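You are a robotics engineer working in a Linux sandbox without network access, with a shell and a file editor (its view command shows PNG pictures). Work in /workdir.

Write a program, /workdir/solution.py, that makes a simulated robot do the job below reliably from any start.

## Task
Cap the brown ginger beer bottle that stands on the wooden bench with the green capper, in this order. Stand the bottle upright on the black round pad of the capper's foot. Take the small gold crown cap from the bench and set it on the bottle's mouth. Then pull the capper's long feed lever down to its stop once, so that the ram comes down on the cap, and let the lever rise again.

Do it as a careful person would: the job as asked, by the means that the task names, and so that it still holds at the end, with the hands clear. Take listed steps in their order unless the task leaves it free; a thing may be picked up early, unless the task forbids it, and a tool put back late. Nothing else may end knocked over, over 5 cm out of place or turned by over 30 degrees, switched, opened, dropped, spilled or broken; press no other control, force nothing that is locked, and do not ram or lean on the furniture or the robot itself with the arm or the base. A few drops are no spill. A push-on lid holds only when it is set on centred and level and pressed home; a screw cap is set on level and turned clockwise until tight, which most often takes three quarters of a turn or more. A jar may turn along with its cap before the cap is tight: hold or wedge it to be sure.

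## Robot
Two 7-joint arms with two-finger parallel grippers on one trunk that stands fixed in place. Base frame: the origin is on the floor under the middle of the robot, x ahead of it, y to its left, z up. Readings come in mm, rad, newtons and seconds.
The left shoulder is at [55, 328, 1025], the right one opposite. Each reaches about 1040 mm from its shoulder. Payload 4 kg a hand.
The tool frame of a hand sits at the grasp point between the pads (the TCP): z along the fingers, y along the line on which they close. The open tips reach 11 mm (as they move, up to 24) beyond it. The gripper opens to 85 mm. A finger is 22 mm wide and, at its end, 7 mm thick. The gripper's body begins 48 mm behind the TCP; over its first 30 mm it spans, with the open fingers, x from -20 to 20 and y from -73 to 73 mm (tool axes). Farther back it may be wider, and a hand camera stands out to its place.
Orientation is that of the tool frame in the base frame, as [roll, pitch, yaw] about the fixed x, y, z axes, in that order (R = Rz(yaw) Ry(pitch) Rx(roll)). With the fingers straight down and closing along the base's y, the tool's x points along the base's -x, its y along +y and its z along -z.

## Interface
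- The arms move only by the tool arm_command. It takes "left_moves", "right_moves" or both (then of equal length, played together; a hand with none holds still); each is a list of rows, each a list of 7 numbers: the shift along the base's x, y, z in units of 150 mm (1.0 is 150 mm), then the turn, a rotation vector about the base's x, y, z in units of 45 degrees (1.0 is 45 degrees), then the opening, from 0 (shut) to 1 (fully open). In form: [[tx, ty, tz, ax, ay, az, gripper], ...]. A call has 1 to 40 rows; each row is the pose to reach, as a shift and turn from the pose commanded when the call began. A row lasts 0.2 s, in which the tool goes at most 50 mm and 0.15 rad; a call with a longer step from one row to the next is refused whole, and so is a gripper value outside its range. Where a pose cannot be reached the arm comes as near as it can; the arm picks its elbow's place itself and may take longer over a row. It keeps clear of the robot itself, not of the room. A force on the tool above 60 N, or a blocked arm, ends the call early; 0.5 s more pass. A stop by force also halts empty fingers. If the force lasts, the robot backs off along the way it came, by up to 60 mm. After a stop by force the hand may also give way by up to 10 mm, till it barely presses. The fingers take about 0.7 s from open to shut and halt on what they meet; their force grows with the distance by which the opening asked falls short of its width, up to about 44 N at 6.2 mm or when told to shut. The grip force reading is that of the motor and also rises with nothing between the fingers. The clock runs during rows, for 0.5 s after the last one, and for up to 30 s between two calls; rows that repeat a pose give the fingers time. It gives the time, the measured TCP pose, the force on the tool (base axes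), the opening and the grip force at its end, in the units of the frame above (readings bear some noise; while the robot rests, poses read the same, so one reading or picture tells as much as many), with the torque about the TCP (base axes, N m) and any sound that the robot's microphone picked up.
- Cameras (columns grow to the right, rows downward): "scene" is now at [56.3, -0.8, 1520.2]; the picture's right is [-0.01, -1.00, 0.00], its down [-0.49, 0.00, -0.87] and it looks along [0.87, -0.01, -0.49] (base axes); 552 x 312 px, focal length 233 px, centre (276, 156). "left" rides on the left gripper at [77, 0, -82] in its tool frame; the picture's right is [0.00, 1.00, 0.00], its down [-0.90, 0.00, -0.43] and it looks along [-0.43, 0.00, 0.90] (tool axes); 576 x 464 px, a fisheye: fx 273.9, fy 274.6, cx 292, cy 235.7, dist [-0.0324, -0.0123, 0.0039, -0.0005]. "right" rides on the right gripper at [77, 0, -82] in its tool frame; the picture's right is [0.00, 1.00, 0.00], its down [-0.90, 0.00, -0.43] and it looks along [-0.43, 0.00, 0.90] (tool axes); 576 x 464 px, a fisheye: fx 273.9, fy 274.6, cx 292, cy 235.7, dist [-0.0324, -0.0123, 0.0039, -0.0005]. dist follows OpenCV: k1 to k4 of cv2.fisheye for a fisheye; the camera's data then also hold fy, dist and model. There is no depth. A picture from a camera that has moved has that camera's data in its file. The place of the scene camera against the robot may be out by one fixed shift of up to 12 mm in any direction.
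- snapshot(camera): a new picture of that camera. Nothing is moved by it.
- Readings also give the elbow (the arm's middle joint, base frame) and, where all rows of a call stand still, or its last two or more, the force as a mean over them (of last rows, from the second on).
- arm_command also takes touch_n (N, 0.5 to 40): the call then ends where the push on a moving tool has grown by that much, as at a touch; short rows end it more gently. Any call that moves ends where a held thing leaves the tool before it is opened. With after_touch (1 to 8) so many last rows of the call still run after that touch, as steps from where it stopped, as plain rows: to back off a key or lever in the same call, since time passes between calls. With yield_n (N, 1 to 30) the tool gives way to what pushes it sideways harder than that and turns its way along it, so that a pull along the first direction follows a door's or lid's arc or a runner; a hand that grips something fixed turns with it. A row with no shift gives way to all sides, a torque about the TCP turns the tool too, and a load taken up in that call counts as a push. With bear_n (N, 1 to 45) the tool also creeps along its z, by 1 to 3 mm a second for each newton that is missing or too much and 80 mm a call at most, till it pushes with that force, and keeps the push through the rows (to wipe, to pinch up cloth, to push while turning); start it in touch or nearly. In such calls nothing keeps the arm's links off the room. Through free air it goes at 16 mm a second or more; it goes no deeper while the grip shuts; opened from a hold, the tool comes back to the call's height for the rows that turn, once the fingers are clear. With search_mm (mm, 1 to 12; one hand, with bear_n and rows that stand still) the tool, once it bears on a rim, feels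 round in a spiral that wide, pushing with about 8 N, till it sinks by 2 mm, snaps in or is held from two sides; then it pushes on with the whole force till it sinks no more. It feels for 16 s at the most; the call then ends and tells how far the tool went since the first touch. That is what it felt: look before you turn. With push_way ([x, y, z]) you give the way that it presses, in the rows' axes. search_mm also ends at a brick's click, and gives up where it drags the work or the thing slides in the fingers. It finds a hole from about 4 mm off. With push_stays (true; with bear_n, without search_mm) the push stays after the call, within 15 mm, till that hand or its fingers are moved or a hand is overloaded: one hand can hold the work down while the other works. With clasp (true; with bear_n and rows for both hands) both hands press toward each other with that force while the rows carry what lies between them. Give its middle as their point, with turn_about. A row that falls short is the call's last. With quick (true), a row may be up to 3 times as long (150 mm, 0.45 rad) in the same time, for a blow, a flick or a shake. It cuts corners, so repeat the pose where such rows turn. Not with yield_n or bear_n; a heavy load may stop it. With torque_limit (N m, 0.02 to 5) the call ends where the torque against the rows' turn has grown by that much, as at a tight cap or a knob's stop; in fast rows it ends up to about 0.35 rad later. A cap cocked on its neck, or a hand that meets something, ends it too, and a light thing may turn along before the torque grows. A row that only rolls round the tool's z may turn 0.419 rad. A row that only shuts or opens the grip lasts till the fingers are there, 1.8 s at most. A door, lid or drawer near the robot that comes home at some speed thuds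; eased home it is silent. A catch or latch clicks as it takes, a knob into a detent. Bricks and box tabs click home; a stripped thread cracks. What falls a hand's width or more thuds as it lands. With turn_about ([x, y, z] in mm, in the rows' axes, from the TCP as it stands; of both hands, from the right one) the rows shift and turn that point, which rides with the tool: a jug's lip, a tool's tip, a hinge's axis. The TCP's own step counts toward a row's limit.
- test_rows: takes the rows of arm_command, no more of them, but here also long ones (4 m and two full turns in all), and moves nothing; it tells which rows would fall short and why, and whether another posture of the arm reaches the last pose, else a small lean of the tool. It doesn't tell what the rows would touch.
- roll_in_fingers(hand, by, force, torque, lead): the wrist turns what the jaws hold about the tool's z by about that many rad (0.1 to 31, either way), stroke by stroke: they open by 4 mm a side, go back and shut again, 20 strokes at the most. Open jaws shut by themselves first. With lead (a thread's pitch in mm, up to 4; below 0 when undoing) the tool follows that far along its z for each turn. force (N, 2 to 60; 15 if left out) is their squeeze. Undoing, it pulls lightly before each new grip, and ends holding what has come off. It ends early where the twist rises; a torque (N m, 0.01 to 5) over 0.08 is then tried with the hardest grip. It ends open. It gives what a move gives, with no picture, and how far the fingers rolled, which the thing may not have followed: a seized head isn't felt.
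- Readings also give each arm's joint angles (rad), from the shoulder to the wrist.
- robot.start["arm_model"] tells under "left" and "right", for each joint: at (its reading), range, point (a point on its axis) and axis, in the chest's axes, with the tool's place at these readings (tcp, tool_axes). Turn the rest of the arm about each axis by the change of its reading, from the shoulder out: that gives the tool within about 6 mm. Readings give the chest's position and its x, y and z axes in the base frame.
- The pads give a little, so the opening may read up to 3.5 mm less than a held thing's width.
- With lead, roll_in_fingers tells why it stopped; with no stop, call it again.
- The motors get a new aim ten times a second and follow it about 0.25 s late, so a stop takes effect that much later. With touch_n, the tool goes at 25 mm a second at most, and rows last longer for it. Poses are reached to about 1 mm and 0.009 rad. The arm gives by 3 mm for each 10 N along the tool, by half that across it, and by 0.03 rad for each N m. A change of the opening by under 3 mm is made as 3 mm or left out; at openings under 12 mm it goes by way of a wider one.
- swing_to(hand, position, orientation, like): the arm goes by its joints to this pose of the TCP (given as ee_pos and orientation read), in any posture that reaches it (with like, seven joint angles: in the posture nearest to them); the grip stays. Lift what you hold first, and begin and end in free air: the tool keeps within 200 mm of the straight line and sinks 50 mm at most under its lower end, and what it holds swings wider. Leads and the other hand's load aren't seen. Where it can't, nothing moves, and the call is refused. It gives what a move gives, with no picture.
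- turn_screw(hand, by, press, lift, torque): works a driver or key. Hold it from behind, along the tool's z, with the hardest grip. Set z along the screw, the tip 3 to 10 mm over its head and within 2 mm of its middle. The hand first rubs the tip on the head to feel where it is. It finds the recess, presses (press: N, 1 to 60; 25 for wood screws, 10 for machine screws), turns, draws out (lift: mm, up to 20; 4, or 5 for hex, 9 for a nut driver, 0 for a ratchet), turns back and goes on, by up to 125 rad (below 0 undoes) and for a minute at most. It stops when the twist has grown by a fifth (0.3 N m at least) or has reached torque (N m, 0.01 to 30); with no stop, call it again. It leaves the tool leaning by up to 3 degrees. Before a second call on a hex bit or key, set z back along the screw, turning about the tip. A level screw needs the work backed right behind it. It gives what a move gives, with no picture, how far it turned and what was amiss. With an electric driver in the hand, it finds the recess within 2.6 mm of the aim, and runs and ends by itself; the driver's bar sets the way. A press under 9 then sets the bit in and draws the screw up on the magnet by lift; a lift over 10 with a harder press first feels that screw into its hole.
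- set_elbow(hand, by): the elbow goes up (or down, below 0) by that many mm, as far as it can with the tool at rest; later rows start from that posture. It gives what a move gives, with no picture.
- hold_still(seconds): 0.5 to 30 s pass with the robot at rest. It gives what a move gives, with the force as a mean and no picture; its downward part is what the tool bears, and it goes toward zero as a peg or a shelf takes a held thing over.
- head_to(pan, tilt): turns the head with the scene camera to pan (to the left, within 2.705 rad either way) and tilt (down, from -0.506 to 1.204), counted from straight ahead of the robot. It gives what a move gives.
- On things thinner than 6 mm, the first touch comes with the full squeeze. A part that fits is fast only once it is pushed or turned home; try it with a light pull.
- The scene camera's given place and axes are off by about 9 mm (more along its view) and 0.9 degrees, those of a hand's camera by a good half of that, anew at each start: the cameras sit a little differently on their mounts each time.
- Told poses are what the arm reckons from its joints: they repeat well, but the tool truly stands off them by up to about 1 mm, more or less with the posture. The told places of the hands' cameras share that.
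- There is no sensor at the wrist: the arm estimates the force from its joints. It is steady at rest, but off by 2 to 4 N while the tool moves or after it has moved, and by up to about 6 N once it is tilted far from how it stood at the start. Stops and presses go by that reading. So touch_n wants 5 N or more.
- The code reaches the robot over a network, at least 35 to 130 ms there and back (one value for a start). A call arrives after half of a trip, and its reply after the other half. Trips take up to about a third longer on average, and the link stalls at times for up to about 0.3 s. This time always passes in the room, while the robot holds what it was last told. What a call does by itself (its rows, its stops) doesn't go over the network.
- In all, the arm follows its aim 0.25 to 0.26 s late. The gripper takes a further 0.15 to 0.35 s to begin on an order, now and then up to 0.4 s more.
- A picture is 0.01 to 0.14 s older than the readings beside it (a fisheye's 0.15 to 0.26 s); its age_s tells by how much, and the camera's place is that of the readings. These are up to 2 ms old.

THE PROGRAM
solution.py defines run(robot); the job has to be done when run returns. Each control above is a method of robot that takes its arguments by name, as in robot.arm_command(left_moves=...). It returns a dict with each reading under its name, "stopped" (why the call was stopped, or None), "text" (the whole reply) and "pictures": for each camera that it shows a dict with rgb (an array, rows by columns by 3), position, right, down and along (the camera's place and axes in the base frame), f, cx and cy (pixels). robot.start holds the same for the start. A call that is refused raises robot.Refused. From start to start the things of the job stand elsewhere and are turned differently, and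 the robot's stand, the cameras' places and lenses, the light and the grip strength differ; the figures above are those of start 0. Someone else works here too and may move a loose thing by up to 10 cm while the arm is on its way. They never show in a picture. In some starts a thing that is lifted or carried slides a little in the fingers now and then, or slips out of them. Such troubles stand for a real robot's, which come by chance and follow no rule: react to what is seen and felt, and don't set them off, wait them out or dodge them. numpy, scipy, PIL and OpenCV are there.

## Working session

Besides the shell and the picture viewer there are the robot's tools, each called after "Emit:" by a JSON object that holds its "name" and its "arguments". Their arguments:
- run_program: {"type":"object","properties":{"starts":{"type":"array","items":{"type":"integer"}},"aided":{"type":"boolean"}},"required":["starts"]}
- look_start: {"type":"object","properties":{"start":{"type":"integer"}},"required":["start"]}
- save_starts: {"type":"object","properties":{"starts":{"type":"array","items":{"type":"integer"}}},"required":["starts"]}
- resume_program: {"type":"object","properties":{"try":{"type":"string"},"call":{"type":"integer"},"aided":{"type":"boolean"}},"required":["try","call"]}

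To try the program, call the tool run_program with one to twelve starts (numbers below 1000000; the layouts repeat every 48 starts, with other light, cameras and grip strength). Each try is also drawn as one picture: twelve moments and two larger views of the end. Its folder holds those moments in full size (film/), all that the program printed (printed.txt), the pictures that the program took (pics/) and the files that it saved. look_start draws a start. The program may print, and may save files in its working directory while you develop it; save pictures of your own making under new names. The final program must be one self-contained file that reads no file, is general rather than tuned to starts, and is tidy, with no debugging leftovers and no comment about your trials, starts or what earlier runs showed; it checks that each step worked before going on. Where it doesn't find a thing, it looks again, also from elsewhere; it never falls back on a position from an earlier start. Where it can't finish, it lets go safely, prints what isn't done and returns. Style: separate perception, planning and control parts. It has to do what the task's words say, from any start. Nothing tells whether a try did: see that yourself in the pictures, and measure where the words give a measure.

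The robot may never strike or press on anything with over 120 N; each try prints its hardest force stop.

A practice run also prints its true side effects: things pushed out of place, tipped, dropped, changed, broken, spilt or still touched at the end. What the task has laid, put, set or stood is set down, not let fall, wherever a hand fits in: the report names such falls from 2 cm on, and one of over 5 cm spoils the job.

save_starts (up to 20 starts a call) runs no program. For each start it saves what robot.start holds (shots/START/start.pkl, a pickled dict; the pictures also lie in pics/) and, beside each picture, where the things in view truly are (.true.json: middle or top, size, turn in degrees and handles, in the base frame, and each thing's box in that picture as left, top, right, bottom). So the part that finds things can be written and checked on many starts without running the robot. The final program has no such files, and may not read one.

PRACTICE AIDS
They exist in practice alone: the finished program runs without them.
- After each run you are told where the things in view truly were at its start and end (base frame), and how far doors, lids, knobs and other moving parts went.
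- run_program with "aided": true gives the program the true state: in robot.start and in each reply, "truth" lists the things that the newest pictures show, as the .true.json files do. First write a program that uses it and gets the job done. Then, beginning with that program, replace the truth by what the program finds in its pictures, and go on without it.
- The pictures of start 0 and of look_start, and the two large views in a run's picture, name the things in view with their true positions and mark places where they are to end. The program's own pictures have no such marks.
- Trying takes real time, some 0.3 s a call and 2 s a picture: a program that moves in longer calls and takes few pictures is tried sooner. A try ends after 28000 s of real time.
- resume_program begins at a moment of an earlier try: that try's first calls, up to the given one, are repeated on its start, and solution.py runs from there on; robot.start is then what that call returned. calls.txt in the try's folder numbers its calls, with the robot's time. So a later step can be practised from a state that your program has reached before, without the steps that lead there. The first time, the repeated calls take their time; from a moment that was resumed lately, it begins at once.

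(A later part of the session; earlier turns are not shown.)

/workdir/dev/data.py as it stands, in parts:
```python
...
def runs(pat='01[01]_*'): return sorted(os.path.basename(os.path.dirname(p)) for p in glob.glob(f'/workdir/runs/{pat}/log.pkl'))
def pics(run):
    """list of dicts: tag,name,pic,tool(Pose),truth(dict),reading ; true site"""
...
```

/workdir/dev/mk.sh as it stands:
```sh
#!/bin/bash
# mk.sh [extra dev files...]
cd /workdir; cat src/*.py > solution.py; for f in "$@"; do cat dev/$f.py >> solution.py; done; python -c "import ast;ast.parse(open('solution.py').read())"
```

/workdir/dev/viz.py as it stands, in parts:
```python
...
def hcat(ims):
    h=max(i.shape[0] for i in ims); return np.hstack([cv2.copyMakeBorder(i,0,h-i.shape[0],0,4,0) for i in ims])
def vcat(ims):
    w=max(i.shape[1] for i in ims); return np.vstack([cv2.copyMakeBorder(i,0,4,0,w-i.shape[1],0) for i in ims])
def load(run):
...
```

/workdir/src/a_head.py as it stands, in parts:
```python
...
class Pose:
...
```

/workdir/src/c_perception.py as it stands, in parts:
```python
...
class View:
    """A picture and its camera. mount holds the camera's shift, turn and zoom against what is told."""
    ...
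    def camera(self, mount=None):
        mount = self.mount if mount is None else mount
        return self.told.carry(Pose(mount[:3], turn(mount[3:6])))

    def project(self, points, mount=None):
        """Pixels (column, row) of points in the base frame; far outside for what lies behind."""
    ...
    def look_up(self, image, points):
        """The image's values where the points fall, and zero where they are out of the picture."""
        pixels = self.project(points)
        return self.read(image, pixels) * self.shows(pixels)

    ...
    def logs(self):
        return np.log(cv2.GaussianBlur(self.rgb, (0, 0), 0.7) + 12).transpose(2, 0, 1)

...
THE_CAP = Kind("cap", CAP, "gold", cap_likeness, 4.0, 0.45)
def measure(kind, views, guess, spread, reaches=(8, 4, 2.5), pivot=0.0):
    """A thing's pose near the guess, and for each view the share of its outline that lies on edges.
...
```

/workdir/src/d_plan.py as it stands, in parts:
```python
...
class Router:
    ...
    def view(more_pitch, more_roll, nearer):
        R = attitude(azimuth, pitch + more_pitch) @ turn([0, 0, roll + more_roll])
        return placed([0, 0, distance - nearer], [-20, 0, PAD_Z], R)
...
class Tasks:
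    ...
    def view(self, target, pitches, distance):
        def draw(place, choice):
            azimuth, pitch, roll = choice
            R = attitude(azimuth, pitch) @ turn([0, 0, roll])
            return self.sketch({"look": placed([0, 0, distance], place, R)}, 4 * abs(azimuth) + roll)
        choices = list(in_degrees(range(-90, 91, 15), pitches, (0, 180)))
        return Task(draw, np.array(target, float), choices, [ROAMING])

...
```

```bash
cd /workdir; cat src/f_job.py
```

```text
# ======================================================================== the job

SEARCH_POINTS = [(-130, 0), (-130, -200), (-130, 200), (40, -150), (40, 150), (-180, -400), (-200, 420)]
PAD_TOLERANCE = 6.0
CAP_TOLERANCE = 5.0
SLIDE_PRESS = 1.3


class Job:
    SETBACKS = 14

    def __init__(self, robot):
        self.start, self.driver = robot.start, Driver(robot)
        chest = Pose(np.array(self.start["chest position"], float), np.array(self.start["chest axes"], float).T)
        arms = {hand: Arm(self.start["arm_model"][hand], chest) for hand in HANDS}
        self.world = World(None, {})
        self.planner = Planner(self.world, arms, self.driver.posture)
        self.mounts, self.blind = {}, set()
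        self.hold = self.lever = None
        self.ruled_out = {THE_BOTTLE: [], THE_CAP: []}
        self.detours = {THE_BOTTLE: 0, THE_CAP: 0}
        self.steps = [("find the capper", self.find_site), ("stand the bottle on the pad", self.stand_bottle),
                      ("set the cap on the bottle", self.set_cap), ("pull the lever", self.pull_lever),
                      ("let the lever rise", self.let_go)]
        self.done = 0

    def run(self):
        setbacks = 0
        while self.done < len(self.steps) and setbacks < self.SETBACKS:
            name, step = self.steps[self.done]
            try:
                self.let_go()
                step()
                self.done += 1
            except Exception as setback:
                setbacks += 1
                print(f"Could not {name} yet: {setback}")
        if self.done < len(self.steps):
            with suppress(Setback):
                self.let_go()
            print("Not done: " + "; ".join(name for name, _ in self.steps[self.done:]) + ".")
        else:
            self.inspect()

    # ---------------------------------------------------------------- looking

    def look(self, camera):
        view = View(self.driver.picture(camera), self.mounts.get(camera))
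        if camera in HANDS:
            self.driver.aim[camera] = view.tool
        return view

    def find_site(self):
        views = [View(picture) for picture in self.start["pictures"].values()]
        for pan in (0.0, 0.8, -0.8, 1.7, -1.7, None):
            site, share = refine_site(views, find_capper(views))
            if share > 0.5:
                break
            if pan is None:
                raise Setback("it is nowhere in view")
            self.driver.turn_head(pan, 0.6)
            views = [self.look("scene")]
        self.world.site = site
        self.notice(views)
        x, y, _ = site.apply([-100, 0, 0])
        self.driver.turn_head(np.arctan2(y, x), 0.7)

    def notice(self, views, kinds=(THE_BOTTLE, THE_CAP)):
        """Note where the views show the things, leaving out places that a closer look has ruled out."""
        for kind in kinds:
            places = bench_places(self.world.site, kind.step)
            for wrong in self.ruled_out[kind]:
                places = places[np.linalg.norm(places - wrong, axis=1) > 35]
            found = spot(kind, views, places)
            if found is not None:
                self.world.places[kind] = found

    def seek(self, kind):
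        """Look for a thing that is lost: first from where the cameras are, then from above the bench."""
        if self.world.local(kind) is None:
            self.notice([self.look(camera) for camera in ("scene", *HANDS)], [kind])
        for x, y in SEARCH_POINTS:
            if self.world.local(kind) is None:
                with suppress(Setback):
                    plan = self.reach(self.planner.tasks.view((x, y, BENCH_Z), (45, 65), 380), self.liking())
                    self.notice([self.look(plan.hand)], [kind])
        if self.world.local(kind) is None:
            self.ruled_out[kind].clear()
            raise Setback(f"the {kind.name} is not to be seen")

    def sees_capped(self):
        """Look, if need be from closer by, whether the bottle stands on the pad with the cap on it."""
        foot = self.world.places[THE_BOTTLE]
        if any(shows_capped(self.look(camera), foot) for camera in ("scene", *HANDS)):
            return True
        neck = self.world.site.local(foot) + NECK_GRIP_HEIGHT * UP
        plan = self.reach(self.planner.tasks.view(neck, (0, 15), 190), self.liking())
        return shows_capped(self.look(plan.hand), foot)

    def survey(self, hand):
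        """Find how a hand's camera sits and where exactly the capper stands."""
        try:
            plan = self.reach(self.planner.tasks.survey(), {hand: 0})
        except Setback:
            self.blind = {hand}
            raise
        views = []
        for pose in plan.sketch.keys.values():
            self.driver.move(hand, pose)
            views.append(self.look(hand))
        bottle = self.world.local(THE_BOTTLE)
        found = calibrate(views, self.world.site, bottle is None or np.linalg.norm(bottle[:2]) > 60)
        if found is None:
            raise Setback("the capper's foot is not seen clearly")
        self.world.site, self.mounts[hand] = found
        for view in views:
            view.mount = self.mounts[hand]
        self.notice(views, (THE_BOTTLE, THE_CAP)[self.done - 1:])

    # ---------------------------------------------------------------- getting there

    def liking(self):
        return {hand: 6 * (hand in self.mounts) for hand in HANDS if hand not in self.blind}

    def follow(self, hand, trail, leg):
        """Take the arm along a trail. Returns False if it strays so far that the rest isn't safe."""
        arm = self.planner.arms[hand]
        for k in range(1, len(trail), 10):
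            if not self.planner.keeps_clear(hand, trail[k:], leg):
                return False
            self.driver.move(hand, *map(arm.pose, trail[k:k + 10]), speed=180)
        return True

    def arrive(self, plan):
        """Go to a plan's first key pose. Returns whether the arm got there with room for the rest."""
        leg = plan.task.legs[0]
        if plan.aside is not None and not self.follow(other_hand(plan.hand), plan.aside, ROAMING):
            return False
        if self.driver.opening[plan.hand] != leg.opening:
            self.driver.grip(plan.hand, leg.opening)
        return self.follow(plan.hand, plan.trail, leg) and self.planner.allows(plan)

    def reach(self, task, liking):
        for _ in range(6):
            plan = self.planner.choose(task, liking)
            if plan is None:
                break
            if self.arrive(plan):
                return plan
        raise Setback("no free way leads there")

    def come_to(self, kind):
        """Bring an open hand next to a thing. Returns the plan, fitted to where the thing is."""
        doubted = None
        for _ in range(12):
            self.seek(kind)
            plan = self.planner.choose_hold(kind, self.liking(), self.detours[kind] < 2)
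            if plan is None:
                self.world.places[kind] = None
                raise Setback(f"no hand can get at the {kind.name}")
            hand, expected = plan.hand, self.world.places[kind]
            if hand not in self.mounts:
                self.survey(hand)
                continue
            if not self.arrive(plan):
                continue
            views = [self.look(hand)]
            found = self.world.places[kind] = spot(kind, views, bench_places(self.world.site, kind.step))
            if found is None:
                self.ruled_out[kind].append(expected)
            if found is None or np.linalg.norm(found - expected) > 10 or not self.refit(plan, found):
                continue
            self.driver.move(hand, plan.sketch.keys["near"], speed=80)
            pose, shares = measure(kind, views + [self.look(hand)], Pose(found, np.eye(3)), [4, 4, 1, 0, 0], (14, 7, 3))
            if shares[1] > kind.sure and np.linalg.norm(pose.p - found) < 6:
                self.refit(plan, pose.p)
                return plan
            if doubted is not None and np.linalg.norm(doubted - found) < 4:
                return plan
            doubted = found
            self.driver.move(hand, plan.sketch.keys["look"], speed=80)
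        raise Setback(f"the hand did not get to the {kind.name}")

    def refit(self, plan, place):
        """Shift a plan's key poses to where its thing has been measured. Returns whether they still do."""
        sketch = plan.task.sketch(self.world.site.local(place), plan.sketch.choice)
        if sketch:
            plan.sketch, plan.place = sketch, place
        return bool(sketch) and self.planner.allows(plan)

    # ---------------------------------------------------------------- handling

    def take(self, kind, plan):
        """Close the hand on the thing."""
        hand, keys = plan.hand, plan.sketch.keys
        try:
            if kind is THE_CAP:
                self.driver.move(hand, keys["grip"].shifted(7 * UP), speed=40)
                if self.driver.lower(hand, keys["grip"]) > 4:
                    raise Setback("a finger met something above the bench")
                self.driver.move(hand, self.driver.aim[hand].shifted(1.3 * UP))
            elif self.driver.feel(hand, keys["grip"], 9.0, speed=25):
                raise Setback("the hand met something short of the bottle")
            width = self.driver.grip(hand, 0.0)
            if abs(width - plan.task.width) > 4.5:
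                raise Setback(f"the fingers closed to {width:.0f} mm, not on the {kind.name}")
        except Setback:
            self.driver.grip(hand, plan.task.legs[0].opening)
            self.driver.move(hand, keys["near"], keys["look"], speed=80)
            raise
        self.hold = Hold(self.driver, kind, plan)
        return self.hold

    def watch(self, hold):
        view = self.look(hold.hand)
        hold.watch(view)
        return view

    def carry_bottle(self, hold, name):
        """Take the bottle slowly to a key pose. Should it sink in the fingers and drag, the hand feels it and stops."""
        for _ in range(5):
            touched = self.driver.feel(hold.hand, hold.key(name), speed=25)
            self.watch(hold)
            if not touched:
                hold.passed.append(name)
                return
        raise Setback("something is in the bottle's way")

    def open_hand(self, place):
        """Let go of what is held, which then is at this place (None if that isn't known)."""
        hold, self.hold = self.hold, None
        self.world.places[hold.kind] = place
        self.driver.grip(hold.hand, hold.plan.task.legs[0].opening)

    def put_back(self, hold):
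        """Set a held thing down on the bench: the cap where it lay, the bottle at the nearest level place."""
        site, way = self.world.site, hold.way_back()
        if hold.kind is THE_BOTTLE:
            level = [stands_level(site.local(pose.apply(hold.seen.p)), self.world.local(THE_CAP)) for pose in way]
            way = way[:(level + [True]).index(True) + 1]
        with suppress(Setback):
            self.driver.move(hold.hand, *(pose.shifted(4 * UP) for pose in way), speed=50)
        pose = self.driver.aim[hold.hand]
        x, y, z = pose.apply(hold.seen.p)
        self.driver.lower(hold.hand, pose.shifted((hold.plan.place[2] - z) * UP))
        return np.array([x, y, hold.plan.place[2]])

    def let_go(self):
        """Free the hands safely of whatever they still hold."""
        if self.lever:
            self.lever.release()
            self.lever = None
        if hold := self.hold:
            self.open_hand(self.put_back(hold) if hold.holds() else None)
            ways = ways_out(hold.kind, self.driver.aim[hold.hand])
            self.driver.move(hold.hand, *self.planner.roomiest(hold.hand, ways), speed=60)

    def shift_bottle(self, plan):
        hold = self.take(THE_BOTTLE, plan)
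        hold.carry("lifted", "over")
        self.driver.lower(plan.hand, hold.key("down"))
        self.open_hand(hold.key("down").apply(hold.seen.p))
        self.driver.move(plan.hand, hold.key("clear"), speed=80)

    def slide_cap(self, plan):
        hand, keys = plan.hand, plan.sketch.keys
        self.driver.grip(hand, 0.0)
        depth = (self.driver.lower(hand, keys["grip"]) - SLIDE_PRESS) * UP
        self.driver.move(hand, keys["grip"].shifted(depth), keys["down"].shifted(depth), speed=35)
        self.world.places[THE_CAP] = plan.place + keys["down"].p - keys["grip"].p
        self.driver.move(hand, keys["clear"], speed=80)

    def fetch(self, kind):
        """Take hold of a thing for its step; from a cramped place, bring it somewhere handier first."""
        while (plan := self.come_to(kind)).task.is_detour:
            self.detours[kind] += 1
            (self.slide_cap if kind is THE_CAP else self.shift_bottle)(plan)
        return self.take(kind, plan)

    # ---------------------------------------------------------------- the steps

    def stand_bottle(self):
        hold = self.fetch(THE_BOTTLE)
        hand, pad = hold.hand, self.world.site.apply(PAD_Z * UP)
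        self.watch(hold)
        hold.carry("lifted", speed=60)
        self.watch(hold)
        for name in ("drawn", "before", "over"):
            self.carry_bottle(hold, name)
        self.driver.lower(hand, hold.key("down"))
        self.open_hand(pad)
        views = []
        for name in ("out", "clear"):
            self.driver.move(hand, hold.keys[name], speed=80)
            views.append(self.look(hand))
        pose, shares = measure(THE_BOTTLE, views, Pose(pad, np.eye(3)), [6, 6, 2, 0, 0], (14, 7, 3))
        self.world.places[THE_BOTTLE] = pose.p if shares[1] > 0.4 else None
        if shares[1] <= 0.4 or np.linalg.norm((pose.p - pad)[:2]) > PAD_TOLERANCE:
            raise Setback("it does not stand in the middle of the pad")

    def set_cap(self):
        self.notice([self.look("scene")], [THE_CAP])
        hold = self.fetch(THE_CAP)
        hold.carry("lifted", speed=60)
        self.watch(hold)
        hold.carry("drawn", "below")
        for retakes_left in (2, 1, 0):
            seat = self.seat_cap(hold)
            self.open_hand(None)
            self.driver.move(hold.hand, hold.keys["clear"], speed=60)
            cap, (share,) = measure(THE_CAP, [self.look(hold.hand)], Pose(seat, np.eye(3)), [3, 3, 3, 0.1, 0.1])
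            if share < THE_CAP.sure:
                break
            if np.linalg.norm(cap.p - seat) < CAP_TOLERANCE and cap.R[2, 2] > np.cos(0.2):
                return
            if retakes_left:
                self.take_off_mouth(hold, cap.p - seat)
        if not self.sees_capped():
            raise Setback("it does not sit on the mouth")

    def seat_cap(self, hold):
        """Bring the held cap up to the bottle and down onto its mouth. Returns where it then is to be."""
        views, pad = [], self.world.site.apply(PAD_Z * UP)
        for name in ("abreast", "facing"):
            hold.carry(name)
            views.append(self.watch(hold))
        bottle, shares = measure(THE_BOTTLE, views, Pose(self.world.places[THE_BOTTLE], np.eye(3)), [4, 4, 2, 0, 0])
        if max(shares) < 0.35 or np.linalg.norm(bottle.p - pad) > PAD_TOLERANCE + 4:
            self.world.places[THE_BOTTLE], self.done = None, 1
            raise Setback("the bottle is no longer on the pad")
        seat = bottle.p + (BOTTLE_HEIGHT - CAP_DEPTH) * UP
        shift = seat - hold.keys["down"].apply(hold.planned.p)
        hold.keys.update({name: hold.keys[name].shifted(shift) for name in ("over", "down", "clear")})
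        hold.carry("over", speed=35)
        self.driver.move(hold.hand, hold.key("down").shifted(4 * UP), speed=35)
        if self.driver.lower(hold.hand, hold.key("down")) > 4 or not hold.holds():
            raise Setback("it did not sink onto the mouth")
        return seat

    def take_off_mouth(self, hold, offset):
        """Take a cap that lies askew on the mouth, by this offset, back into the hand that set it."""
        hold.seen, hold.passed = hold.planned, hold.passed[:hold.passed.index("below") + 1]
        self.driver.move(hold.hand, hold.key("down").shifted(offset), speed=40)
        self.driver.grip(hold.hand, 0.0)
        self.hold = hold
        self.driver.move(hold.hand, hold.key("over").shifted(offset), hold.key("facing"), speed=35)

    def pull_lever(self):
        plan = self.reach(self.planner.tasks.lever(), {hand: 4 * (hand in self.mounts) for hand in HANDS})
        self.lever = LeverHand(self.driver, self.world.site, plan)
        self.lever.take()
        self.lever.pull()

    def inspect(self):
        with suppress(Setback):
            if self.sees_capped():
                print("Done: the bottle stands capped on the pad.")
                return
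        print("All steps were taken, but the capped bottle is not to be seen on the pad.")


def run(robot):
    Job(robot).run()
```

```bash
cd /workdir; dev/mk.sh; tail -5 solution.py; ls runs; cat dev/data.py dev/lg.py dev/sheet2.py dev/ed.py
```

```text
        print("All steps were taken, but the capped bottle is not to be seen on the pad.")


def run(robot):
    Job(robot).run()
002_start1
004_start10
005_start2
006_start2
007_start2
008_start11
009_start11
010_start22
010_start3
011_start48
011_start49
011_start52
011_start54
011_start58
011_start61
011_start64
011_start73
011_start75
011_start80
012_start2
012_start8
013_start1
013_start11
013_start18
013_start21
013_start24
013_start29
013_start32
013_start33
014_start1
015_start1
015_start18
015_start21
015_start49
015_start50
015_start53
016_start53
017_start10
017_start13
017_start3
017_start4
017_start7
017_start9
import pickle,glob,os,sys,json
import numpy as np
sys.path.insert(0,'/workdir/dev')
exec(''.join(open(f'/workdir/src/{n}.py').read() for n in('a_head','b_model','c_perception') if os.path.exists(f'/workdir/src/{n}.py')),globals())
np.set_printoptions(precision=2,suppress=True,linewidth=170)
from viz import hcat,vcat
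def runs(pat='01[01]_*'): return sorted(os.path.basename(os.path.dirname(p)) for p in glob.glob(f'/workdir/runs/{pat}/log.pkl'))
def pics(run):
    """list of dicts: tag,name,pic,tool(Pose),truth(dict),reading ; true site"""
    Rw,o,log=pickle.load(open(f'/workdir/runs/{run}/log.pkl','rb')); out=[]; last=None; known={}
    for tag,r in log:
        if 'left_ee_pos' in r: last=r
        T={}
        for t in r.get('truth') or []: T.setdefault(t['name'],t)
        known={**known,**T}
        for n,c in r.get('pictures',{}).items():
            tool=None if n=='scene' else Pose(np.array(last[n+'_ee_pos']),Rotation.from_euler('xyz',last[n+'_orientation']).as_matrix())
            out.append(dict(tag=tag,name=n,pic=c,tool=tool,truth=known,seen=T,reading=last))
    return Pose(o,Rw),out
def foot_of(t): return np.array(t['centre'][:2]+[t['foot_top_z'][0]])
"""lg.py run from to: calls with tool pose (site), force, width"""
from data import *
run=sys.argv[1]; Rw,o,log=pickle.load(open(f'/workdir/runs/{run}/log.pkl','rb')); S=Pose(o,Rw); h='left'; last=None
for i,(tag,r) in enumerate(log):
    kw=r.get('kw',{}); h='left' if 'left_moves' in kw else 'right' if 'right_moves' in kw else h
    if 'left_ee_pos' in r: last=r
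    if not int(sys.argv[2])<=i<=int(sys.argv[3]): continue
    P=Pose(np.array(last[h+'_ee_pos']),Rotation.from_euler('xyz',last[h+'_orientation']).as_matrix()); p=S.local(P.p); s=f"{i} {tag[:34]:34s}"
    if 'left_ee_pos' in r:
        s+=f"{h[0]} t{r['time_s']} p{p.round(1)} F{(S.R.T@r[h+'_wrist_force']).round()} w{r[h+'_gripper_width']} n{len(kw.get(h+'_moves',[]))}"
        if 'lever' in tag: g=S.local(P.apply([0,0,4]))-LEVER_PIVOT; s+=f" a{np.degrees(np.arctan2(-g[0],g[2])-LEVER_REST):.1f} r{np.hypot(g[0],g[2]):.0f}"
        if r['stopped']: s+=' STOP '+r['stopped'].split(':')[1][:32]
    for t in r.get('truth') or []:
        if t['name'] in('ginger beer bottle','crown cap') and 'snap' in tag and t['centre'][2]>0: s+=f" {t['name'][-3:]}{S.local(t['centre']).round()}t{t['tilt']}"+(f" in{P.local(t['centre']).round()}" if np.linalg.norm(P.local(t['centre']))<50 else '')
        if t['name']=='bottle capper lever' and 'lever' in tag: s+=f" L{t['now']}"
    print(s)
"""sheet2.py run idx,idx,... [scale] [crop x0,y0,x1,y1]"""
from data import *
Rw,o,log=pickle.load(open(f'/workdir/runs/{sys.argv[1]}/log.pkl','rb')); sc=float(sys.argv[3]) if len(sys.argv)>3 else .55; ims=[]
for i in map(int,sys.argv[2].split(',')):
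    for n,c in log[i][1]['pictures'].items():
        im=np.ascontiguousarray(c['rgb'][:,:,::-1])
        if len(sys.argv)>4: x0,y0,x1,y1=map(int,sys.argv[4].split(',')); im=im[y0:y1,x0:x1]
        im=cv2.resize(im,None,fx=sc,fy=sc,interpolation=cv2.INTER_AREA if sc<1 else cv2.INTER_CUBIC); cv2.putText(im,str(i),(4,14),0,0.5,(0,255,255),1); ims.append(im)
n=max(1,int(1330/ims[0].shape[1]))
cv2.imwrite('/workdir/pics/sheet.png',vcat([hcat(ims[i:i+n]) for i in range(0,len(ims),n)]))
def sub(name,*pairs):
    p=f'/workdir/src/{name}.py'; s=open(p).read()
    for a,b in zip(pairs[::2],pairs[1::2]):
        if isinstance(a,tuple):
            i=s.index(a[0]); j=s.index(a[1],i); s=s[:i]+b+s[j:]
        else:
            assert s.count(a)==1,(name,a,s.count(a)); s=s.replace(a,b)
    open(p,'w').write(s)
```

Emit:
{"name": "run_program", "arguments": {"starts": [49,62,75,80]}}

```text
start 49: the program ran to its end; ended at 219 s after 101 calls; force stops 0; side effects: none; picture: runs/018_start49/film.png
truly, at the start (base frame, mm): ginger beer bottle middle [411.0, -59.0, 1011.0], turned -173.0 degrees; bottle capper foot top [590.0, -330.0, 923.0], turned -90.0 degrees; crown cap middle [562.0, -518.0, 908.0], turned 144.0 degrees; left ginger beer bottle's neck top [411.0, -59.0, 1111.0], turned -173.0 degrees; bottle capper lever middle [594.0, -363.0, 1378.0], turned to -0.0 degrees (shut 0.0, open 85.0); gingham jar cover middle [448.0, 367.0, 906.0], its own corners [[531.0, 445.0, 906.0], [374.0, 450.0, 906.0], [366.0, 293.0, 906.0], [524.0, 288.0, 906.0]], 100% lying open; capper ram middle [590.0, -330.0, 1232.0], slid to -0.0 (shut 0.0, open 50.0); fruit press plate middle [550.0, 80.0, 1250.0], slid to 0.0 (shut 0.0, open 172.0); fruit press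 crank middle [502.0, 80.0, 1312.0], turned to 0.0 degrees (shut 0.0, open 360.0); ice cream maker lid middle [697.0, 470.0, 1073.0], turned to -0.0 degrees (shut 0.0, open 100.0); gingham jar cover middle [448.0, 607.0, 905.0], its own corners [[524.0, 692.0, 906.0], [367.0, 683.0, 906.0], [373.0, 526.0, 906.0], [531.0, 535.0, 906.0]], 100% lying open; ice cream paddle middle [700.0, 470.0, 1010.0], turned to -0.0 degrees (shut 0.0, open 360.0); can crusher ram middle [550.0, -670.0, 1166.0], slid to -0.0 (shut 0.0, open 115.0); ice cream maker middle [696.0, 470.0, 986.0], turned -90.0 degrees; food tin middle [86.0, -576.0, 895.0], turned 173.0 degrees
truly, at the end (base frame, mm): ginger beer bottle middle [589.0, -331.0, 1029.0], turned 147.0 degrees; bottle capper foot top [590.0, -330.0, 923.0], turned -90.0 degrees; left ginger beer bottle's neck top [589.0, -331.0, 1129.0], turned 147.0 degrees; bottle capper lever middle [594.0, -363.0, 1378.0], turned to -0.0 degrees (shut 0.0, open 85.0); gingham jar cover middle [448.0, 367.0, 906.0], its own corners [[531.0, 445.0, 906.0], [374.0, 450.0, 906.0], [366.0, 293.0, 906.0], [524.0, 288.0, 906.0]], 100% lying open; capper ram middle [590.0, -330.0, 1232.0], slid to 0.0 (shut 0.0, open 50.0); pickle jar middle [783.0, -282.0, 1549.0], turned -129.0 degrees; hops jar clip middle [743.0, -164.0, 1591.0], turned to -0.0 degrees (shut 0.0, open 80.0); pickle jar middle [782.0, -383.0, 1549.0], turned -50.0 degrees; storage jar middle [795.0, -166.0, 1562.0], turned -92.0 degrees; pickle jar middle [779.0, -486.0, 1549.0], turned -66.0 degrees; hops jar lid middle [795.0, -166.0, 1634.0], turned to -0.0 degrees (shut 0.0, open 125.0); fruit press plate middle [550.0, 80.0, 1250.0], slid to 0.0 (shut 0.0, open 172.0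); fruit press crank middle [502.0, 80.0, 1312.0], turned to 0.0 degrees (shut 0.0, open 360.0); ice cream maker lid middle [697.0, 470.0, 1073.0], turned to -0.0 degrees (shut 0.0, open 100.0); gingham jar cover middle [448.0, 607.0, 905.0], its own corners [[524.0, 692.0, 906.0], [367.0, 683.0, 906.0], [373.0, 526.0, 906.0], [531.0, 535.0, 906.0]], 100% lying open
truly, parts that move: bottle capper lever turns from 0 (shut) to 85 (open) degrees: -0 at the start, -0 to 54.9 on the way, -0 at the end; capper ram slides from 0 (shut) to 50 (open) mm: -0 at the start, -0 to 32.3 on the way, 0 at the end; fruit press plate slides from 0 (shut) to 172 (open) mm: 0 at the start, 0 to 0 on the way, 0 at the end; fruit press crank turns from 0 (shut) to 360 (open) degrees: 0 at the start, 0 to 0 on the way, 0 at the end; ice cream maker lid turns from 0 (shut) to 100 (open) degrees: -0 at the start, -0 to -0 on the way, -0 at the end; ice cream paddle turns from 0 (shut) to 360 (open) degrees: -0 at the start, -0 to -0 on the way, -0 at the end; can crusher ram slides from 0 (shut) to 115 (open) mm: -0 at the start, -0 to -0 on the way, -0 at the end; can crusher lever turns from 0 (shut) to 85 (open) degrees: -0 at the start, -0 to -0 on the way, -0 at the end
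Done: the bottle stands capped on the pad.

start 62: the program ran to its end; ended at 191 s after 91 calls; force stops 0; side effects: none; picture: runs/018_start62/film.png
truly, at the start (base frame, mm): ginger beer bottle middle [544.0, 305.0, 1011.0], turned 2.0 degrees; bottle capper foot top [686.0, 290.0, 923.0], turned -45.0 degrees; crown cap middle [651.0, -4.0, 908.0], turned -25.0 degrees; left ginger beer bottle's neck top [544.0, 305.0, 1111.0], turned 2.0 degrees; bottle capper lever middle [712.0, 270.0, 1378.0], turned to -0.0 degrees (shut 0.0, open 85.0); jam jar middle [434.0, -309.0, 1209.0], turned -159.0 degrees; jam jar middle [362.0, -385.0, 1209.0], turned -143.0 degrees; jam jar middle [505.0, -239.0, 1209.0], turned -179.0 degrees; jam jar middle [504.0, -389.0, 1209.0], turned -118.0 degrees; jam jar middle [431.0, -458.0, 1209.0], turned -113.0 degrees; jam jar middle [286.0, -457.0, 1209.0], turned -179.0 degrees; jam jar middle [574.0, -316.0, 1209.0], turned -85.0 degrees; fruit press plate middle [368.0, 552.0, 1250.0], slid to 0.0 (shut 0.0, open 172.0); fruit press crank middle [334.0, 517.0, 1312.0], turned to 0.0 degrees (shut 0.0, open 360.0); jam jar middle [359.0, -531.0, 1209.0], turned -131.0 degrees; capper ram middle [686.0, 290.0, 1232.0], slid to -0.0 (shut 0.0, open 50.0)
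truly, at the end (base frame, mm): ginger beer bottle middle [686.0, 289.0, 1029.0], turned -13.0 degrees; bottle capper foot top [686.0, 290.0, 923.0], turned -45.0 degrees; crown cap middle [-49462.0, -76615.0, -99997.0], turned 18.0 degrees; left ginger beer bottle's neck top [686.0, 289.0, 1129.0], turned -13.0 degrees; bottle capper lever middle [712.0, 270.0, 1378.0], turned to -0.0 degrees (shut 0.0, open 85.0); jam jar middle [434.0, -309.0, 1209.0], turned -159.0 degrees; jam jar middle [362.0, -385.0, 1209.0], turned -143.0 degrees; jam jar middle [505.0, -239.0, 1209.0], turned -179.0 degrees; jam jar middle [504.0, -389.0, 1209.0], turned -118.0 degrees; pickle jar middle [788.0, 460.0, 1549.0], turned -84.0 degrees; jam jar middle [431.0, -458.0, 1209.0], turned -113.0 degrees; jam jar middle [286.0, -457.0, 1209.0], turned -179.0 degrees; jam jar middle [574.0, -316.0, 1209.0], turned -85.0 degrees; capper ram middle [686.0, 290.0, 1232.0], slid to 0.0 (shut 0.0, open 50.0); jam jar middle [359.0, -531.0, 1209.0], turned -131.0 degrees; pickle jar middle [929.0, 313.0, 1549.0], turned -21.0 degrees
truly, parts that move: bottle capper lever turns from 0 (shut) to 85 (open) degrees: -0 at the start, -0 to 54.7 on the way, -0 at the end; fruit press plate slides from 0 (shut) to 172 (open) mm: 0 at the start, 0 to 0 on the way, 0 at the end; fruit press crank turns from 0 (shut) to 360 (open) degrees: 0 at the start, 0 to 0 on the way, 0 at the end; capper ram slides from 0 (shut) to 50 (open) mm: -0 at the start, -0 to 32.2 on the way, 0 at the end; can crusher ram slides from 0 (shut) to 115 (open) mm: -0 at the start, -0 to -0 on the way, -0 at the end; can crusher lever turns from 0 (shut) to 85 (open) degrees: -0 at the start, -0 to -0 on the way, -0 at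 the end
Done: the bottle stands capped on the pad.

start 75: the program ran to its end; ended at 204 s after 97 calls; force stops 0; side effects: none; picture: runs/018_start75/film.png
truly, at the start (base frame, mm): ginger beer bottle middle [474.0, 315.0, 1011.0], turned 37.0 degrees; bottle capper foot top [792.0, 255.0, 923.0], turned -45.0 degrees; crown cap middle [808.0, -96.0, 908.0], turned 111.0 degrees; left ginger beer bottle's neck top [474.0, 315.0, 1111.0], turned 37.0 degrees; bottle capper lever middle [818.0, 234.0, 1378.0], turned to -0.0 degrees (shut 0.0, open 85.0); jam jar middle [468.0, -421.0, 1209.0], turned -143.0 degrees; jam jar middle [392.0, -492.0, 1209.0], turned -179.0 degrees; jam jar middle [540.0, -344.0, 1209.0], turned -159.0 degrees; fruit press plate middle [474.0, 516.0, 1250.0], slid to 0.0 (shut 0.0, open 172.0); fruit press crank middle [440.0, 482.0, 1312.0], turned to 0.0 degrees (shut 0.0, open 360.0); jam jar middle [611.0, -274.0, 1209.0], turned -179.0 degrees; jam jar middle [466.0, -566.0, 1209.0], turned -131.0 degrees; jam jar middle [610.0, -424.0, 1209.0], turned -118.0 degrees; food tin middle [470.0, -419.0, 895.0], turned 180.0 degrees; food tin middle [393.0, -491.0, 895.0], turned -89.0 degrees; food tin middle [537.0, -347.0, 895.0], turned -180.0 degrees
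truly, at the end (base frame, mm): ginger beer bottle middle [791.0, 254.0, 1029.0], turned 37.0 degrees; left ginger beer bottle's neck top [791.0, 254.0, 1129.0], turned 37.0 degrees; bottle capper lever middle [818.0, 234.0, 1378.0], turned to -0.0 degrees (shut 0.0, open 85.0); jam jar middle [468.0, -421.0, 1209.0], turned -143.0 degrees; jam jar middle [392.0, -492.0, 1209.0], turned -179.0 degrees; jam jar middle [540.0, -344.0, 1209.0], turned -159.0 degrees; capper ram middle [792.0, 255.0, 1232.0], slid to 0.0 (shut 0.0, open 50.0); jam jar middle [611.0, -274.0, 1209.0], turned -179.0 degrees; jam jar middle [610.0, -424.0, 1209.0], turned -118.0 degrees; food tin middle [470.0, -419.0, 895.0], turned 180.0 degrees; food tin middle [393.0, -491.0, 895.0], turned -89.0 degrees; food tin middle [537.0, -347.0, 895.0], turned -180.0 degrees; jam jar middle [680.0, -351.0, 1209.0], turned -85.0 degrees; food tin middle [536.0, -491.0, 895.0], turned 178.0 degrees; food tin middle [322.0, -562.0, 895.0], turned -162.0 degrees; food tin middle [610.0, -276.0, 895.0], turned -142.0 degrees
truly, parts that move: bottle capper lever turns from 0 (shut) to 85 (open) degrees: -0 at the start, -0 to 54.8 on the way, -0 at the end; fruit press plate slides from 0 (shut) to 172 (open) mm: 0 at the start, 0 to 0 on the way, 0 at the end; fruit press crank turns from 0 (shut) to 360 (open) degrees: 0 at the start, 0 to 0 on the way, 0 at the end; capper ram slides from 0 (shut) to 50 (open) mm: -0 at the start, -0 to 32.3 on the way, 0 at the end; can crusher ram slides from 0 (shut) to 115 (open) mm: -0 at the start, -0 to -0 on the way, -0 at the end
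Done: the bottle stands capped on the pad.

start 80: the program ran to its end; ended at 194 s after 94 calls; force stops 0; side effects: none; picture: runs/018_start80/film.png
truly, at the start (base frame, mm): ginger beer bottle middle [444.0, 129.0, 1011.0], turned 91.0 degrees; bottle capper foot top [651.0, 255.0, 923.0], turned -45.0 degrees; crown cap middle [518.0, 231.0, 908.0], turned -141.0 degrees; left ginger beer bottle's neck top [444.0, 129.0, 1111.0], turned 91.0 degrees; bottle capper lever middle [676.0, 234.0, 1378.0], turned to -0.0 degrees (shut 0.0, open 85.0); jam jar middle [399.0, -344.0, 1209.0], turned -159.0 degrees; jam jar middle [470.0, -274.0, 1209.0], turned -179.0 degrees; jam jar middle [327.0, -421.0, 1209.0], turned -143.0 degrees; jam jar middle [469.0, -424.0, 1209.0], turned -118.0 degrees; jam jar middle [538.0, -351.0, 1209.0], turned -85.0 degrees; fruit press plate middle [332.0, 516.0, 1250.0], slid to 0.0 (shut 0.0, open 172.0); fruit press crank middle [298.0, 482.0, 1312.0], turned to 0.0 degrees (shut 0.0, open 360.0); jam jar middle [396.0, -494.0, 1209.0], turned -113.0 degrees; capper ram middle [651.0, 255.0, 1232.0], slid to -0.0 (shut 0.0, open 50.0); strawberry middle [619.0, 506.0, 925.0], turned -133.0 degrees; strawberry middle [616.0, 537.0, 923.0], turned 137.0 degrees
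truly, at the end (base frame, mm): ginger beer bottle middle [649.0, 254.0, 1029.0], turned 106.0 degrees; bottle capper foot top [651.0, 255.0, 923.0], turned -45.0 degrees; left ginger beer bottle's neck top [649.0, 254.0, 1129.0], turned 106.0 degrees; bottle capper lever middle [676.0, 234.0, 1378.0], turned to -0.0 degrees (shut 0.0, open 85.0); capper ram middle [651.0, 255.0, 1232.0], slid to 0.0 (shut 0.0, open 50.0); pickle jar middle [753.0, 425.0, 1549.0], turned -84.0 degrees; pickle jar middle [823.0, 353.0, 1549.0], turned -5.0 degrees; storage jar middle [680.0, 515.0, 1562.0], turned -47.0 degrees; hops jar lid middle [680.0, 515.0, 1634.0], turned to -0.0 degrees (shut 0.0, open 125.0); pickle jar middle [894.0, 278.0, 1549.0], turned -21.0 degrees; can crusher ram middle [863.0, -14.0, 1166.0], slid to -0.0 (shut 0.0, open 115.0); fruit press crank middle [298.0, 482.0, 1312.0], turned to 0.0 degrees (shut 0.0, open 360.0); jam jar middle [470.0, -274.0, 1209.0], turned -179.0 degrees; fruit press plate middle [332.0, 516.0, 1250.0], slid to 0.0 (shut 0.0, open 172.0); can crusher lever middle [888.0, -34.0, 1346.0], turned to -0.0 degrees (shut 0.0, open 85.0)
truly, parts that move: bottle capper lever turns from 0 (shut) to 85 (open) degrees: -0 at the start, -0 to 54.8 on the way, -0 at the end; fruit press plate slides from 0 (shut) to 172 (open) mm: 0 at the start, 0 to 0 on the way, 0 at the end; fruit press crank turns from 0 (shut) to 360 (open) degrees: 0 at the start, 0 to 0 on the way, 0 at the end; capper ram slides from 0 (shut) to 50 (open) mm: -0 at the start, -0 to 32.2 on the way, 0 at the end; can crusher ram slides from 0 (shut) to 115 (open) mm: -0 at the start, -0 to -0 on the way, -0 at the end; can crusher lever turns from 0 (shut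) to 85 (open) degrees: -0 at the start, -0 to -0 on the way, -0 at the end; rye jar clip turns from 0 (shut) to 80 (open) degrees: -0 at the start, -0 to -0 on the way, -0 at the end; hops jar lid turns from 0 (shut) to 125 (open) degrees: -0 at the start, -0 to -0 on the way, -0 at the end
Done: the bottle stands capped on the pad.
```

```bash
cd /workdir; cp solution.py dev/fallback_018.py; cat > dev/t_flute.py <<'EOF'
"""collect cap pictures with truth: upright / upside down; unwrap top disc"""
from data import *
rows=[]
for run in runs('01[3-7]_*'):
    try: M=pickle.load(open(f'/workdir/runs/{run}/mounts.pkl','rb'))[2]
    except Exception: continue
    S,P=pics(run)
    for k,p in enumerate(P):
        t=p['seen'].get('crown cap')
        if p['name']=='scene' or not t or p['name'] not in M or 'come_to' not in p['tag'].split(':')[-1].split('<')[0]: continue
        c=np.array(t['centre']); 
        if np.linalg.norm(p['tool'].p-c)>110 or c[2]>930: continue
        rows.append((run,k,p['pic'],M[p['name']],c,t['tilt'],np.linalg.norm(p['tool'].p-c)))
pickle.dump(rows,open('/workdir/dev/flute.pkl','wb'))
print(len(rows),sum(r[5]>90 for r in rows))
EOF
cd dev; python t_flute.py
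```

```text
148 68
```

View /workdir/runs/018_start49/film.png

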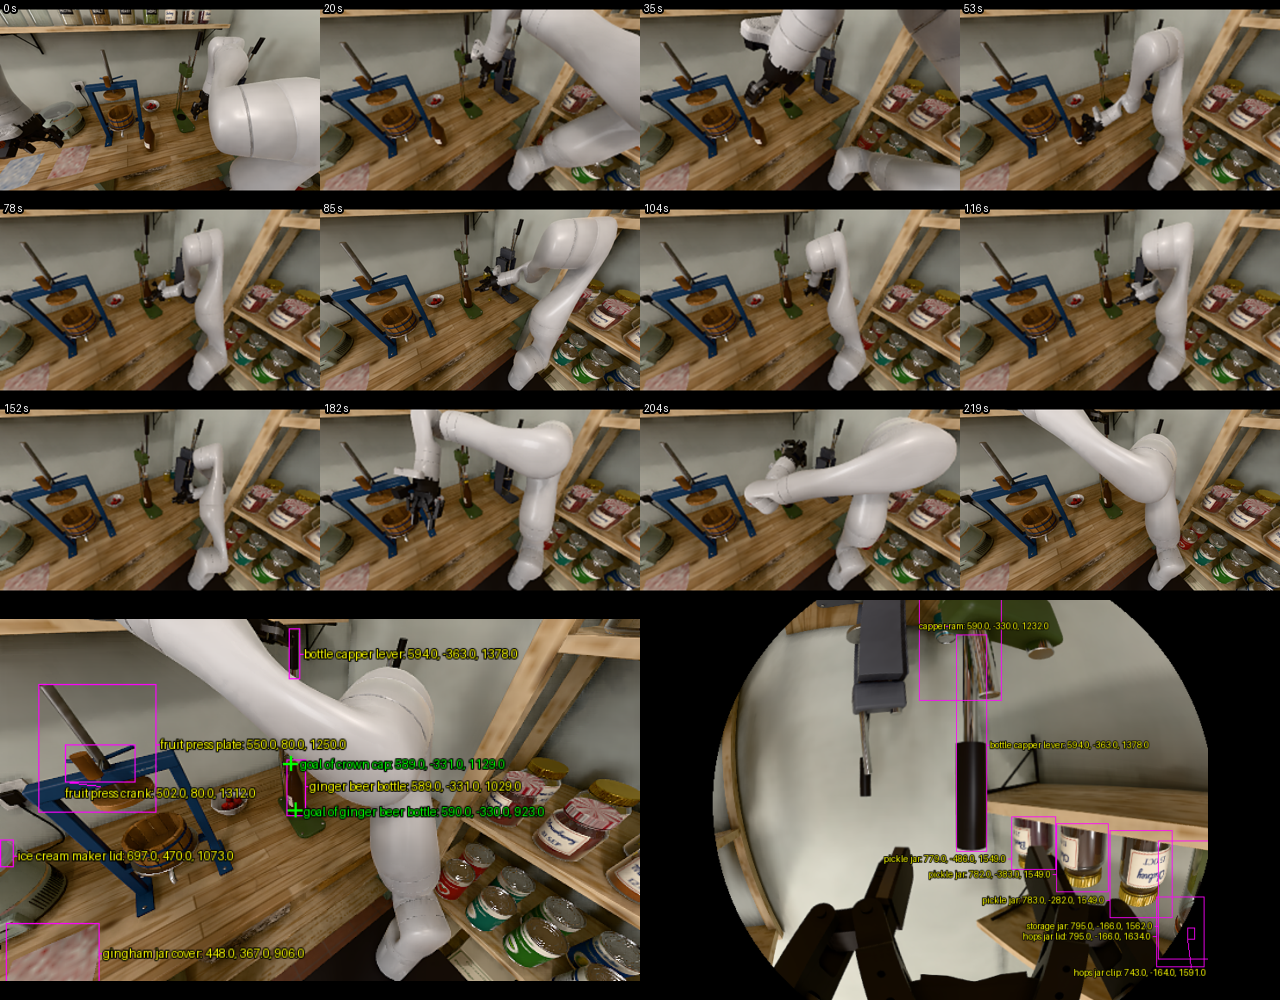

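```bash
cd /workdir/dev; cat > t_flute2.py <<'EOF'
from data import *
rows=pickle.load(open('flute.pkl','rb'))
ims=[];last=None
for run,k,pic,m,c,tilt,d in rows:
    key=(run,tilt>90,d<45)
    if key==last or d>45 and False: continue
    if any(i[0]==key for i in ims): continue
    v=View(pic,m); u=v.project(c); x,y=map(int,u); r=int(274*22/np.linalg.norm(v.camera().p-c))
    im=np.ascontiguousarray(pic['rgb'][max(0,y-r):y+r,max(0,x-r):x+r,::-1]); im=cv2.resize(im,(110,110),interpolation=cv2.INTER_CUBIC)
    cv2.putText(im,f"{run[1:3]}/{run[9:]} {int(tilt)} {d:.0f}",(1,10),0,0.35,(255,255,255),1); ims.append((key,im))
ims=[i[1] for i in sorted(ims,key=lambda i:(i[0][2],i[0][1]))]
cv2.imwrite('/workdir/pics/sheet.png',vcat([hcat(ims[i:i+11]) for i in range(0,len(ims),11)]))
EOF
python t_flute2.py
```

```text
(no output)
```

View /workdir/pics/sheet.png

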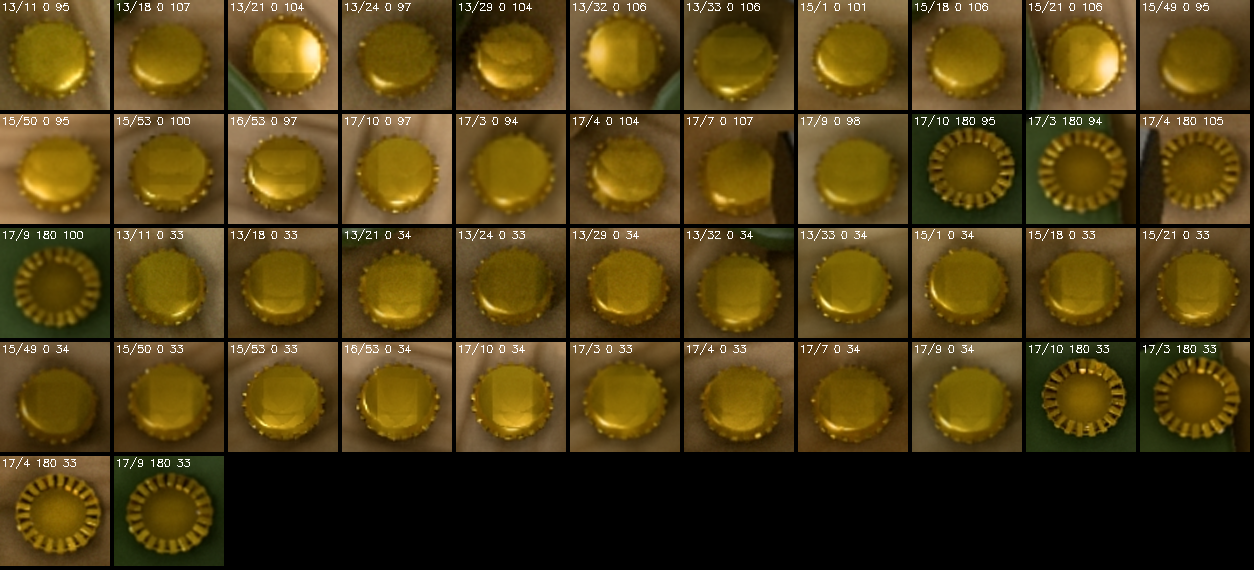

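```bash
cd /workdir/dev; cat > t_flute3.py <<'EOF'
from data import *
rows=pickle.load(open('flute.pkl','rb'))
def ripple(view,place,r,z):
    a=np.linspace(0,2*np.pi,126,endpoint=False)
    ring=place+np.column_stack([r*np.cos(a),r*np.sin(a),np.full(len(a),z)])
    s=view.look_up(view.logs[1],ring)
    fine=ndimage.gaussian_filter1d(s,0.7,mode='wrap')-ndimage.gaussian_filter1d(s,3,mode='wrap')
    return np.median(np.abs(fine)), abs(np.fft.rfft(s)[21])*2/len(s)
out=[]
for run,k,pic,m,c,tilt,d in rows:
    v=View(pic,m); g=np.array([c[0],c[1],905 if c[2]<915 else 921.])
    pose,sh=measure(THE_CAP,[v],Pose(g,np.eye(3)),[4,4,1,0,0],(14,7,3))
    out.append([tilt>90,d<45,sh[0],np.linalg.norm((pose.p-g)[:2])]+[x for r,z in((11,5),(12,5),(13,5)) for x in ripple(v,pose.p,r,z)])
out=np.array(out); np.set_printoptions(precision=3)
for near in(0,1):
  for up in(0,1):
    o=out[(out[:,0]==up)&(out[:,1]==near)][:,2:]; print('near',near,'inverted',up,len(o)); print(o.min(0)); print(np.median(o,0)); print(o.max(0))
EOF
python t_flute3.py
```

```text
near 0 inverted 0 59
[0.08  0.108 0.003 0.    0.004 0.    0.007 0.   ]
[0.986 0.985 0.007 0.001 0.008 0.002 0.012 0.004]
[1.    2.529 0.039 0.01  0.041 0.021 0.047 0.037]
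near 0 inverted 1 45
[0.458 0.283 0.016 0.005 0.024 0.01  0.037 0.02 ]
[0.865 1.625 0.023 0.018 0.039 0.032 0.055 0.046]
[0.974 2.781 0.051 0.04  0.093 0.061 0.144 0.08 ]
near 1 inverted 0 21
[0.807 0.199 0.007 0.    0.008 0.    0.011 0.001]
[0.945 0.961 0.009 0.002 0.01  0.002 0.014 0.005]
[0.986 2.714 0.015 0.005 0.013 0.006 0.018 0.01 ]
near 1 inverted 1 23
[0.411 0.117 0.028 0.009 0.069 0.011 0.1   0.003]
[0.517 1.117 0.043 0.028 0.091 0.047 0.121 0.056]
[0.82  1.917 0.073 0.051 0.121 0.097 0.169 0.148]
```

```bash
cd /workdir/dev; cat fake.py; python -c "
import pickle;s=pickle.load(open('/workdir/shots/0/start.pkl','rb'));print(s['arm_model']['left']['range'])"; ls ../shots | tr '\n' ' '
```

```text
"""kinematic stand-in for the robot, to test planning: fake.py seed layouts...  (seed>0 scatters the things)"""
import sys,pickle,glob,json,time
exec(''.join(open(f).read() for f in sorted(glob.glob('/workdir/src/*.py'))),globals())
np.set_printoptions(precision=0,suppress=True,linewidth=170)
class V:
    def __init__(s,*a): s.mount=None
View=V; T={}; LOG=[]
find_capper=lambda v:T['site']; refine_site=lambda v,s:(s,1); calibrate=lambda v,s,p:(s,np.zeros(7))
spot=lambda k,v,p:T[k].copy(); measure=lambda k,v,g,*a:(g,[1]*len(v)); in_fingers=lambda k,v,b,p:b
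class FD(Driver):
    def send(s,h,poses,**o):
        arm=s.arms[h]; Q=arm.track(s.posture(h),interpolate([s.aim[h],*poses],12,0.04)); q=Q[-1]+s.rng.normal(size=7)*0
        s.reading=dict(s.reading); s.reading[h+'_joint angles']=q; s.aim[h]=poses[-1]; s.n+=1
        if arm.pose(q).gap(poses[-1])[0]>3: LOG.append('SHORT')
        s.reading[h+'_ee_pos']=poses[-1].p; s.reading[h+'_orientation']=Rotation.from_matrix(poses[-1].R).as_euler('xyz')
        g=T['site'].local(poses[-1].apply(LEVER_IN_HAND))-LEVER_PIVOT
        s.reading[h+'_wrist_force']=np.array([0,0,70.*(s.opening[h]==0 and g[2]>0 and np.arctan2(-g[0],g[2])>1.09)])
    def feel(s,h,key,force=6): s.send(h,[key.shifted(6*UP)])
    def grip(s,h,o):
        p=s.aim[h]; w=o
        if o==0:
            w=33 if p.p[2]<945 else 59 if p.p[2]<1050 else 24; k=THE_CAP if w==33 else THE_BOTTLE; s.held=(k,p.local(T[k])) if p.p[2]<1200 else None
        elif s.held: T[s.held[0]]=p.apply(s.held[1]); T[s.held[0]][2]=round(T[s.held[0]][2]/18-905/18)*18+905; s.held=None
        s.opening[h]=o; s.reading=dict(s.reading); s.reading[h+'_gripper_width']=w; return w
    def turn_head(s,*a): pass
class FJ(Job):
    def look(s,c): return V()
    def inspect(s): pass
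    def slide_cap(s,plan): Job.slide_cap(s,plan); T[THE_CAP]=s.world.places[THE_CAP]; T[THE_CAP][2]=905; s.driver.held=None; LOG.append(str(s.world.local(THE_CAP)[:2]))
    def shift_bottle(s,plan): Job.shift_bottle(s,plan); LOG.append(str(s.world.local(THE_BOTTLE)[:2]))
    def arrive(s,plan):
        ok=Job.arrive(s,plan); k=list(plan.sketch.keys)
        LOG.append(('D' if plan.task.is_detour else 'S' if 'first' in k else 'C' if 'facing' in k else 'B' if 'out' in k else 'L' if 'grip' in k else 'V')+plan.hand[0]+f'{plan.room:.0f}'+(f'/{np.degrees(plan.sketch.choice[0]):.0f}' if 'pull 1' in k else '')+('a' if plan.aside is not None else '')+('' if ok else '!')); return ok
def setup(n,seed=0):
    d=pickle.load(open(f'/workdir/shots/{n}/start.pkl','rb')); K={}
    for f in glob.glob(f'/workdir/shots/{n}/pics/*.true.json'):
        j=json.load(open(f))
        for t in j['things'] if isinstance(j,dict) else j: K.setdefault(t['name'],t)
    f=K['bottle capper foot']; S=T['site']=site_at(*f['top'][:2],np.radians(f['yaw']+90)); rng=np.random.default_rng(seed*100+n)
    for k,name in((THE_BOTTLE,'ginger beer bottle'),(THE_CAP,'crown cap')):
        p=np.array(K[name]['centre'][:2]+[905.])
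        while seed:
            q=p+rng.uniform(40,100)*heading(rng.uniform(0,6.3)); l=S.local(q); r=35 if k is THE_BOTTLE else 22
            if l[0]>-282+r and min(distance_to(l+z*UP,[b for n_,bs in WORKSHOP.items() if n_!='bench' for b in bs]) for z in((10,100,200) if k is THE_BOTTLE else (5,)))>r: p=q; break
        T[k]=p
    R=type('R',(),dict(start=d,Refused=ValueError))
    globals()['Driver']=FD; job=FJ(R); job.driver.arms=job.planner.arms; job.driver.held=None; job.driver.rng=rng; job.driver.n=0
    return job
if __name__=='__main__':
    for n in map(int,sys.argv[2:]):
        job=setup(n,int(sys.argv[1])); LOG.clear(); t=time.time(); at=[T['site'].local(T[k])[:2] for k in(THE_BOTTLE,THE_CAP)]; job.SETBACKS=3
        job.run(); print(n,*at,' '.join(LOG),f'{time.time()-t:.0f}s',flush=True)
[[-3.05433, 3.05433], [-2.19911, 2.19911], [-3.05433, 3.05433], [0.03491, 2.53073], [-3.05433, 3.05433], [-2.04204, 2.04204], [-3.05433, 3.05433]]
0 1 10 11 12 13 14 15 16 17 18 19 2 20 21 22 23 24 25 26 27 28 29 3 30 31 32 33 34 35 4 5 6 7 8 9 
```

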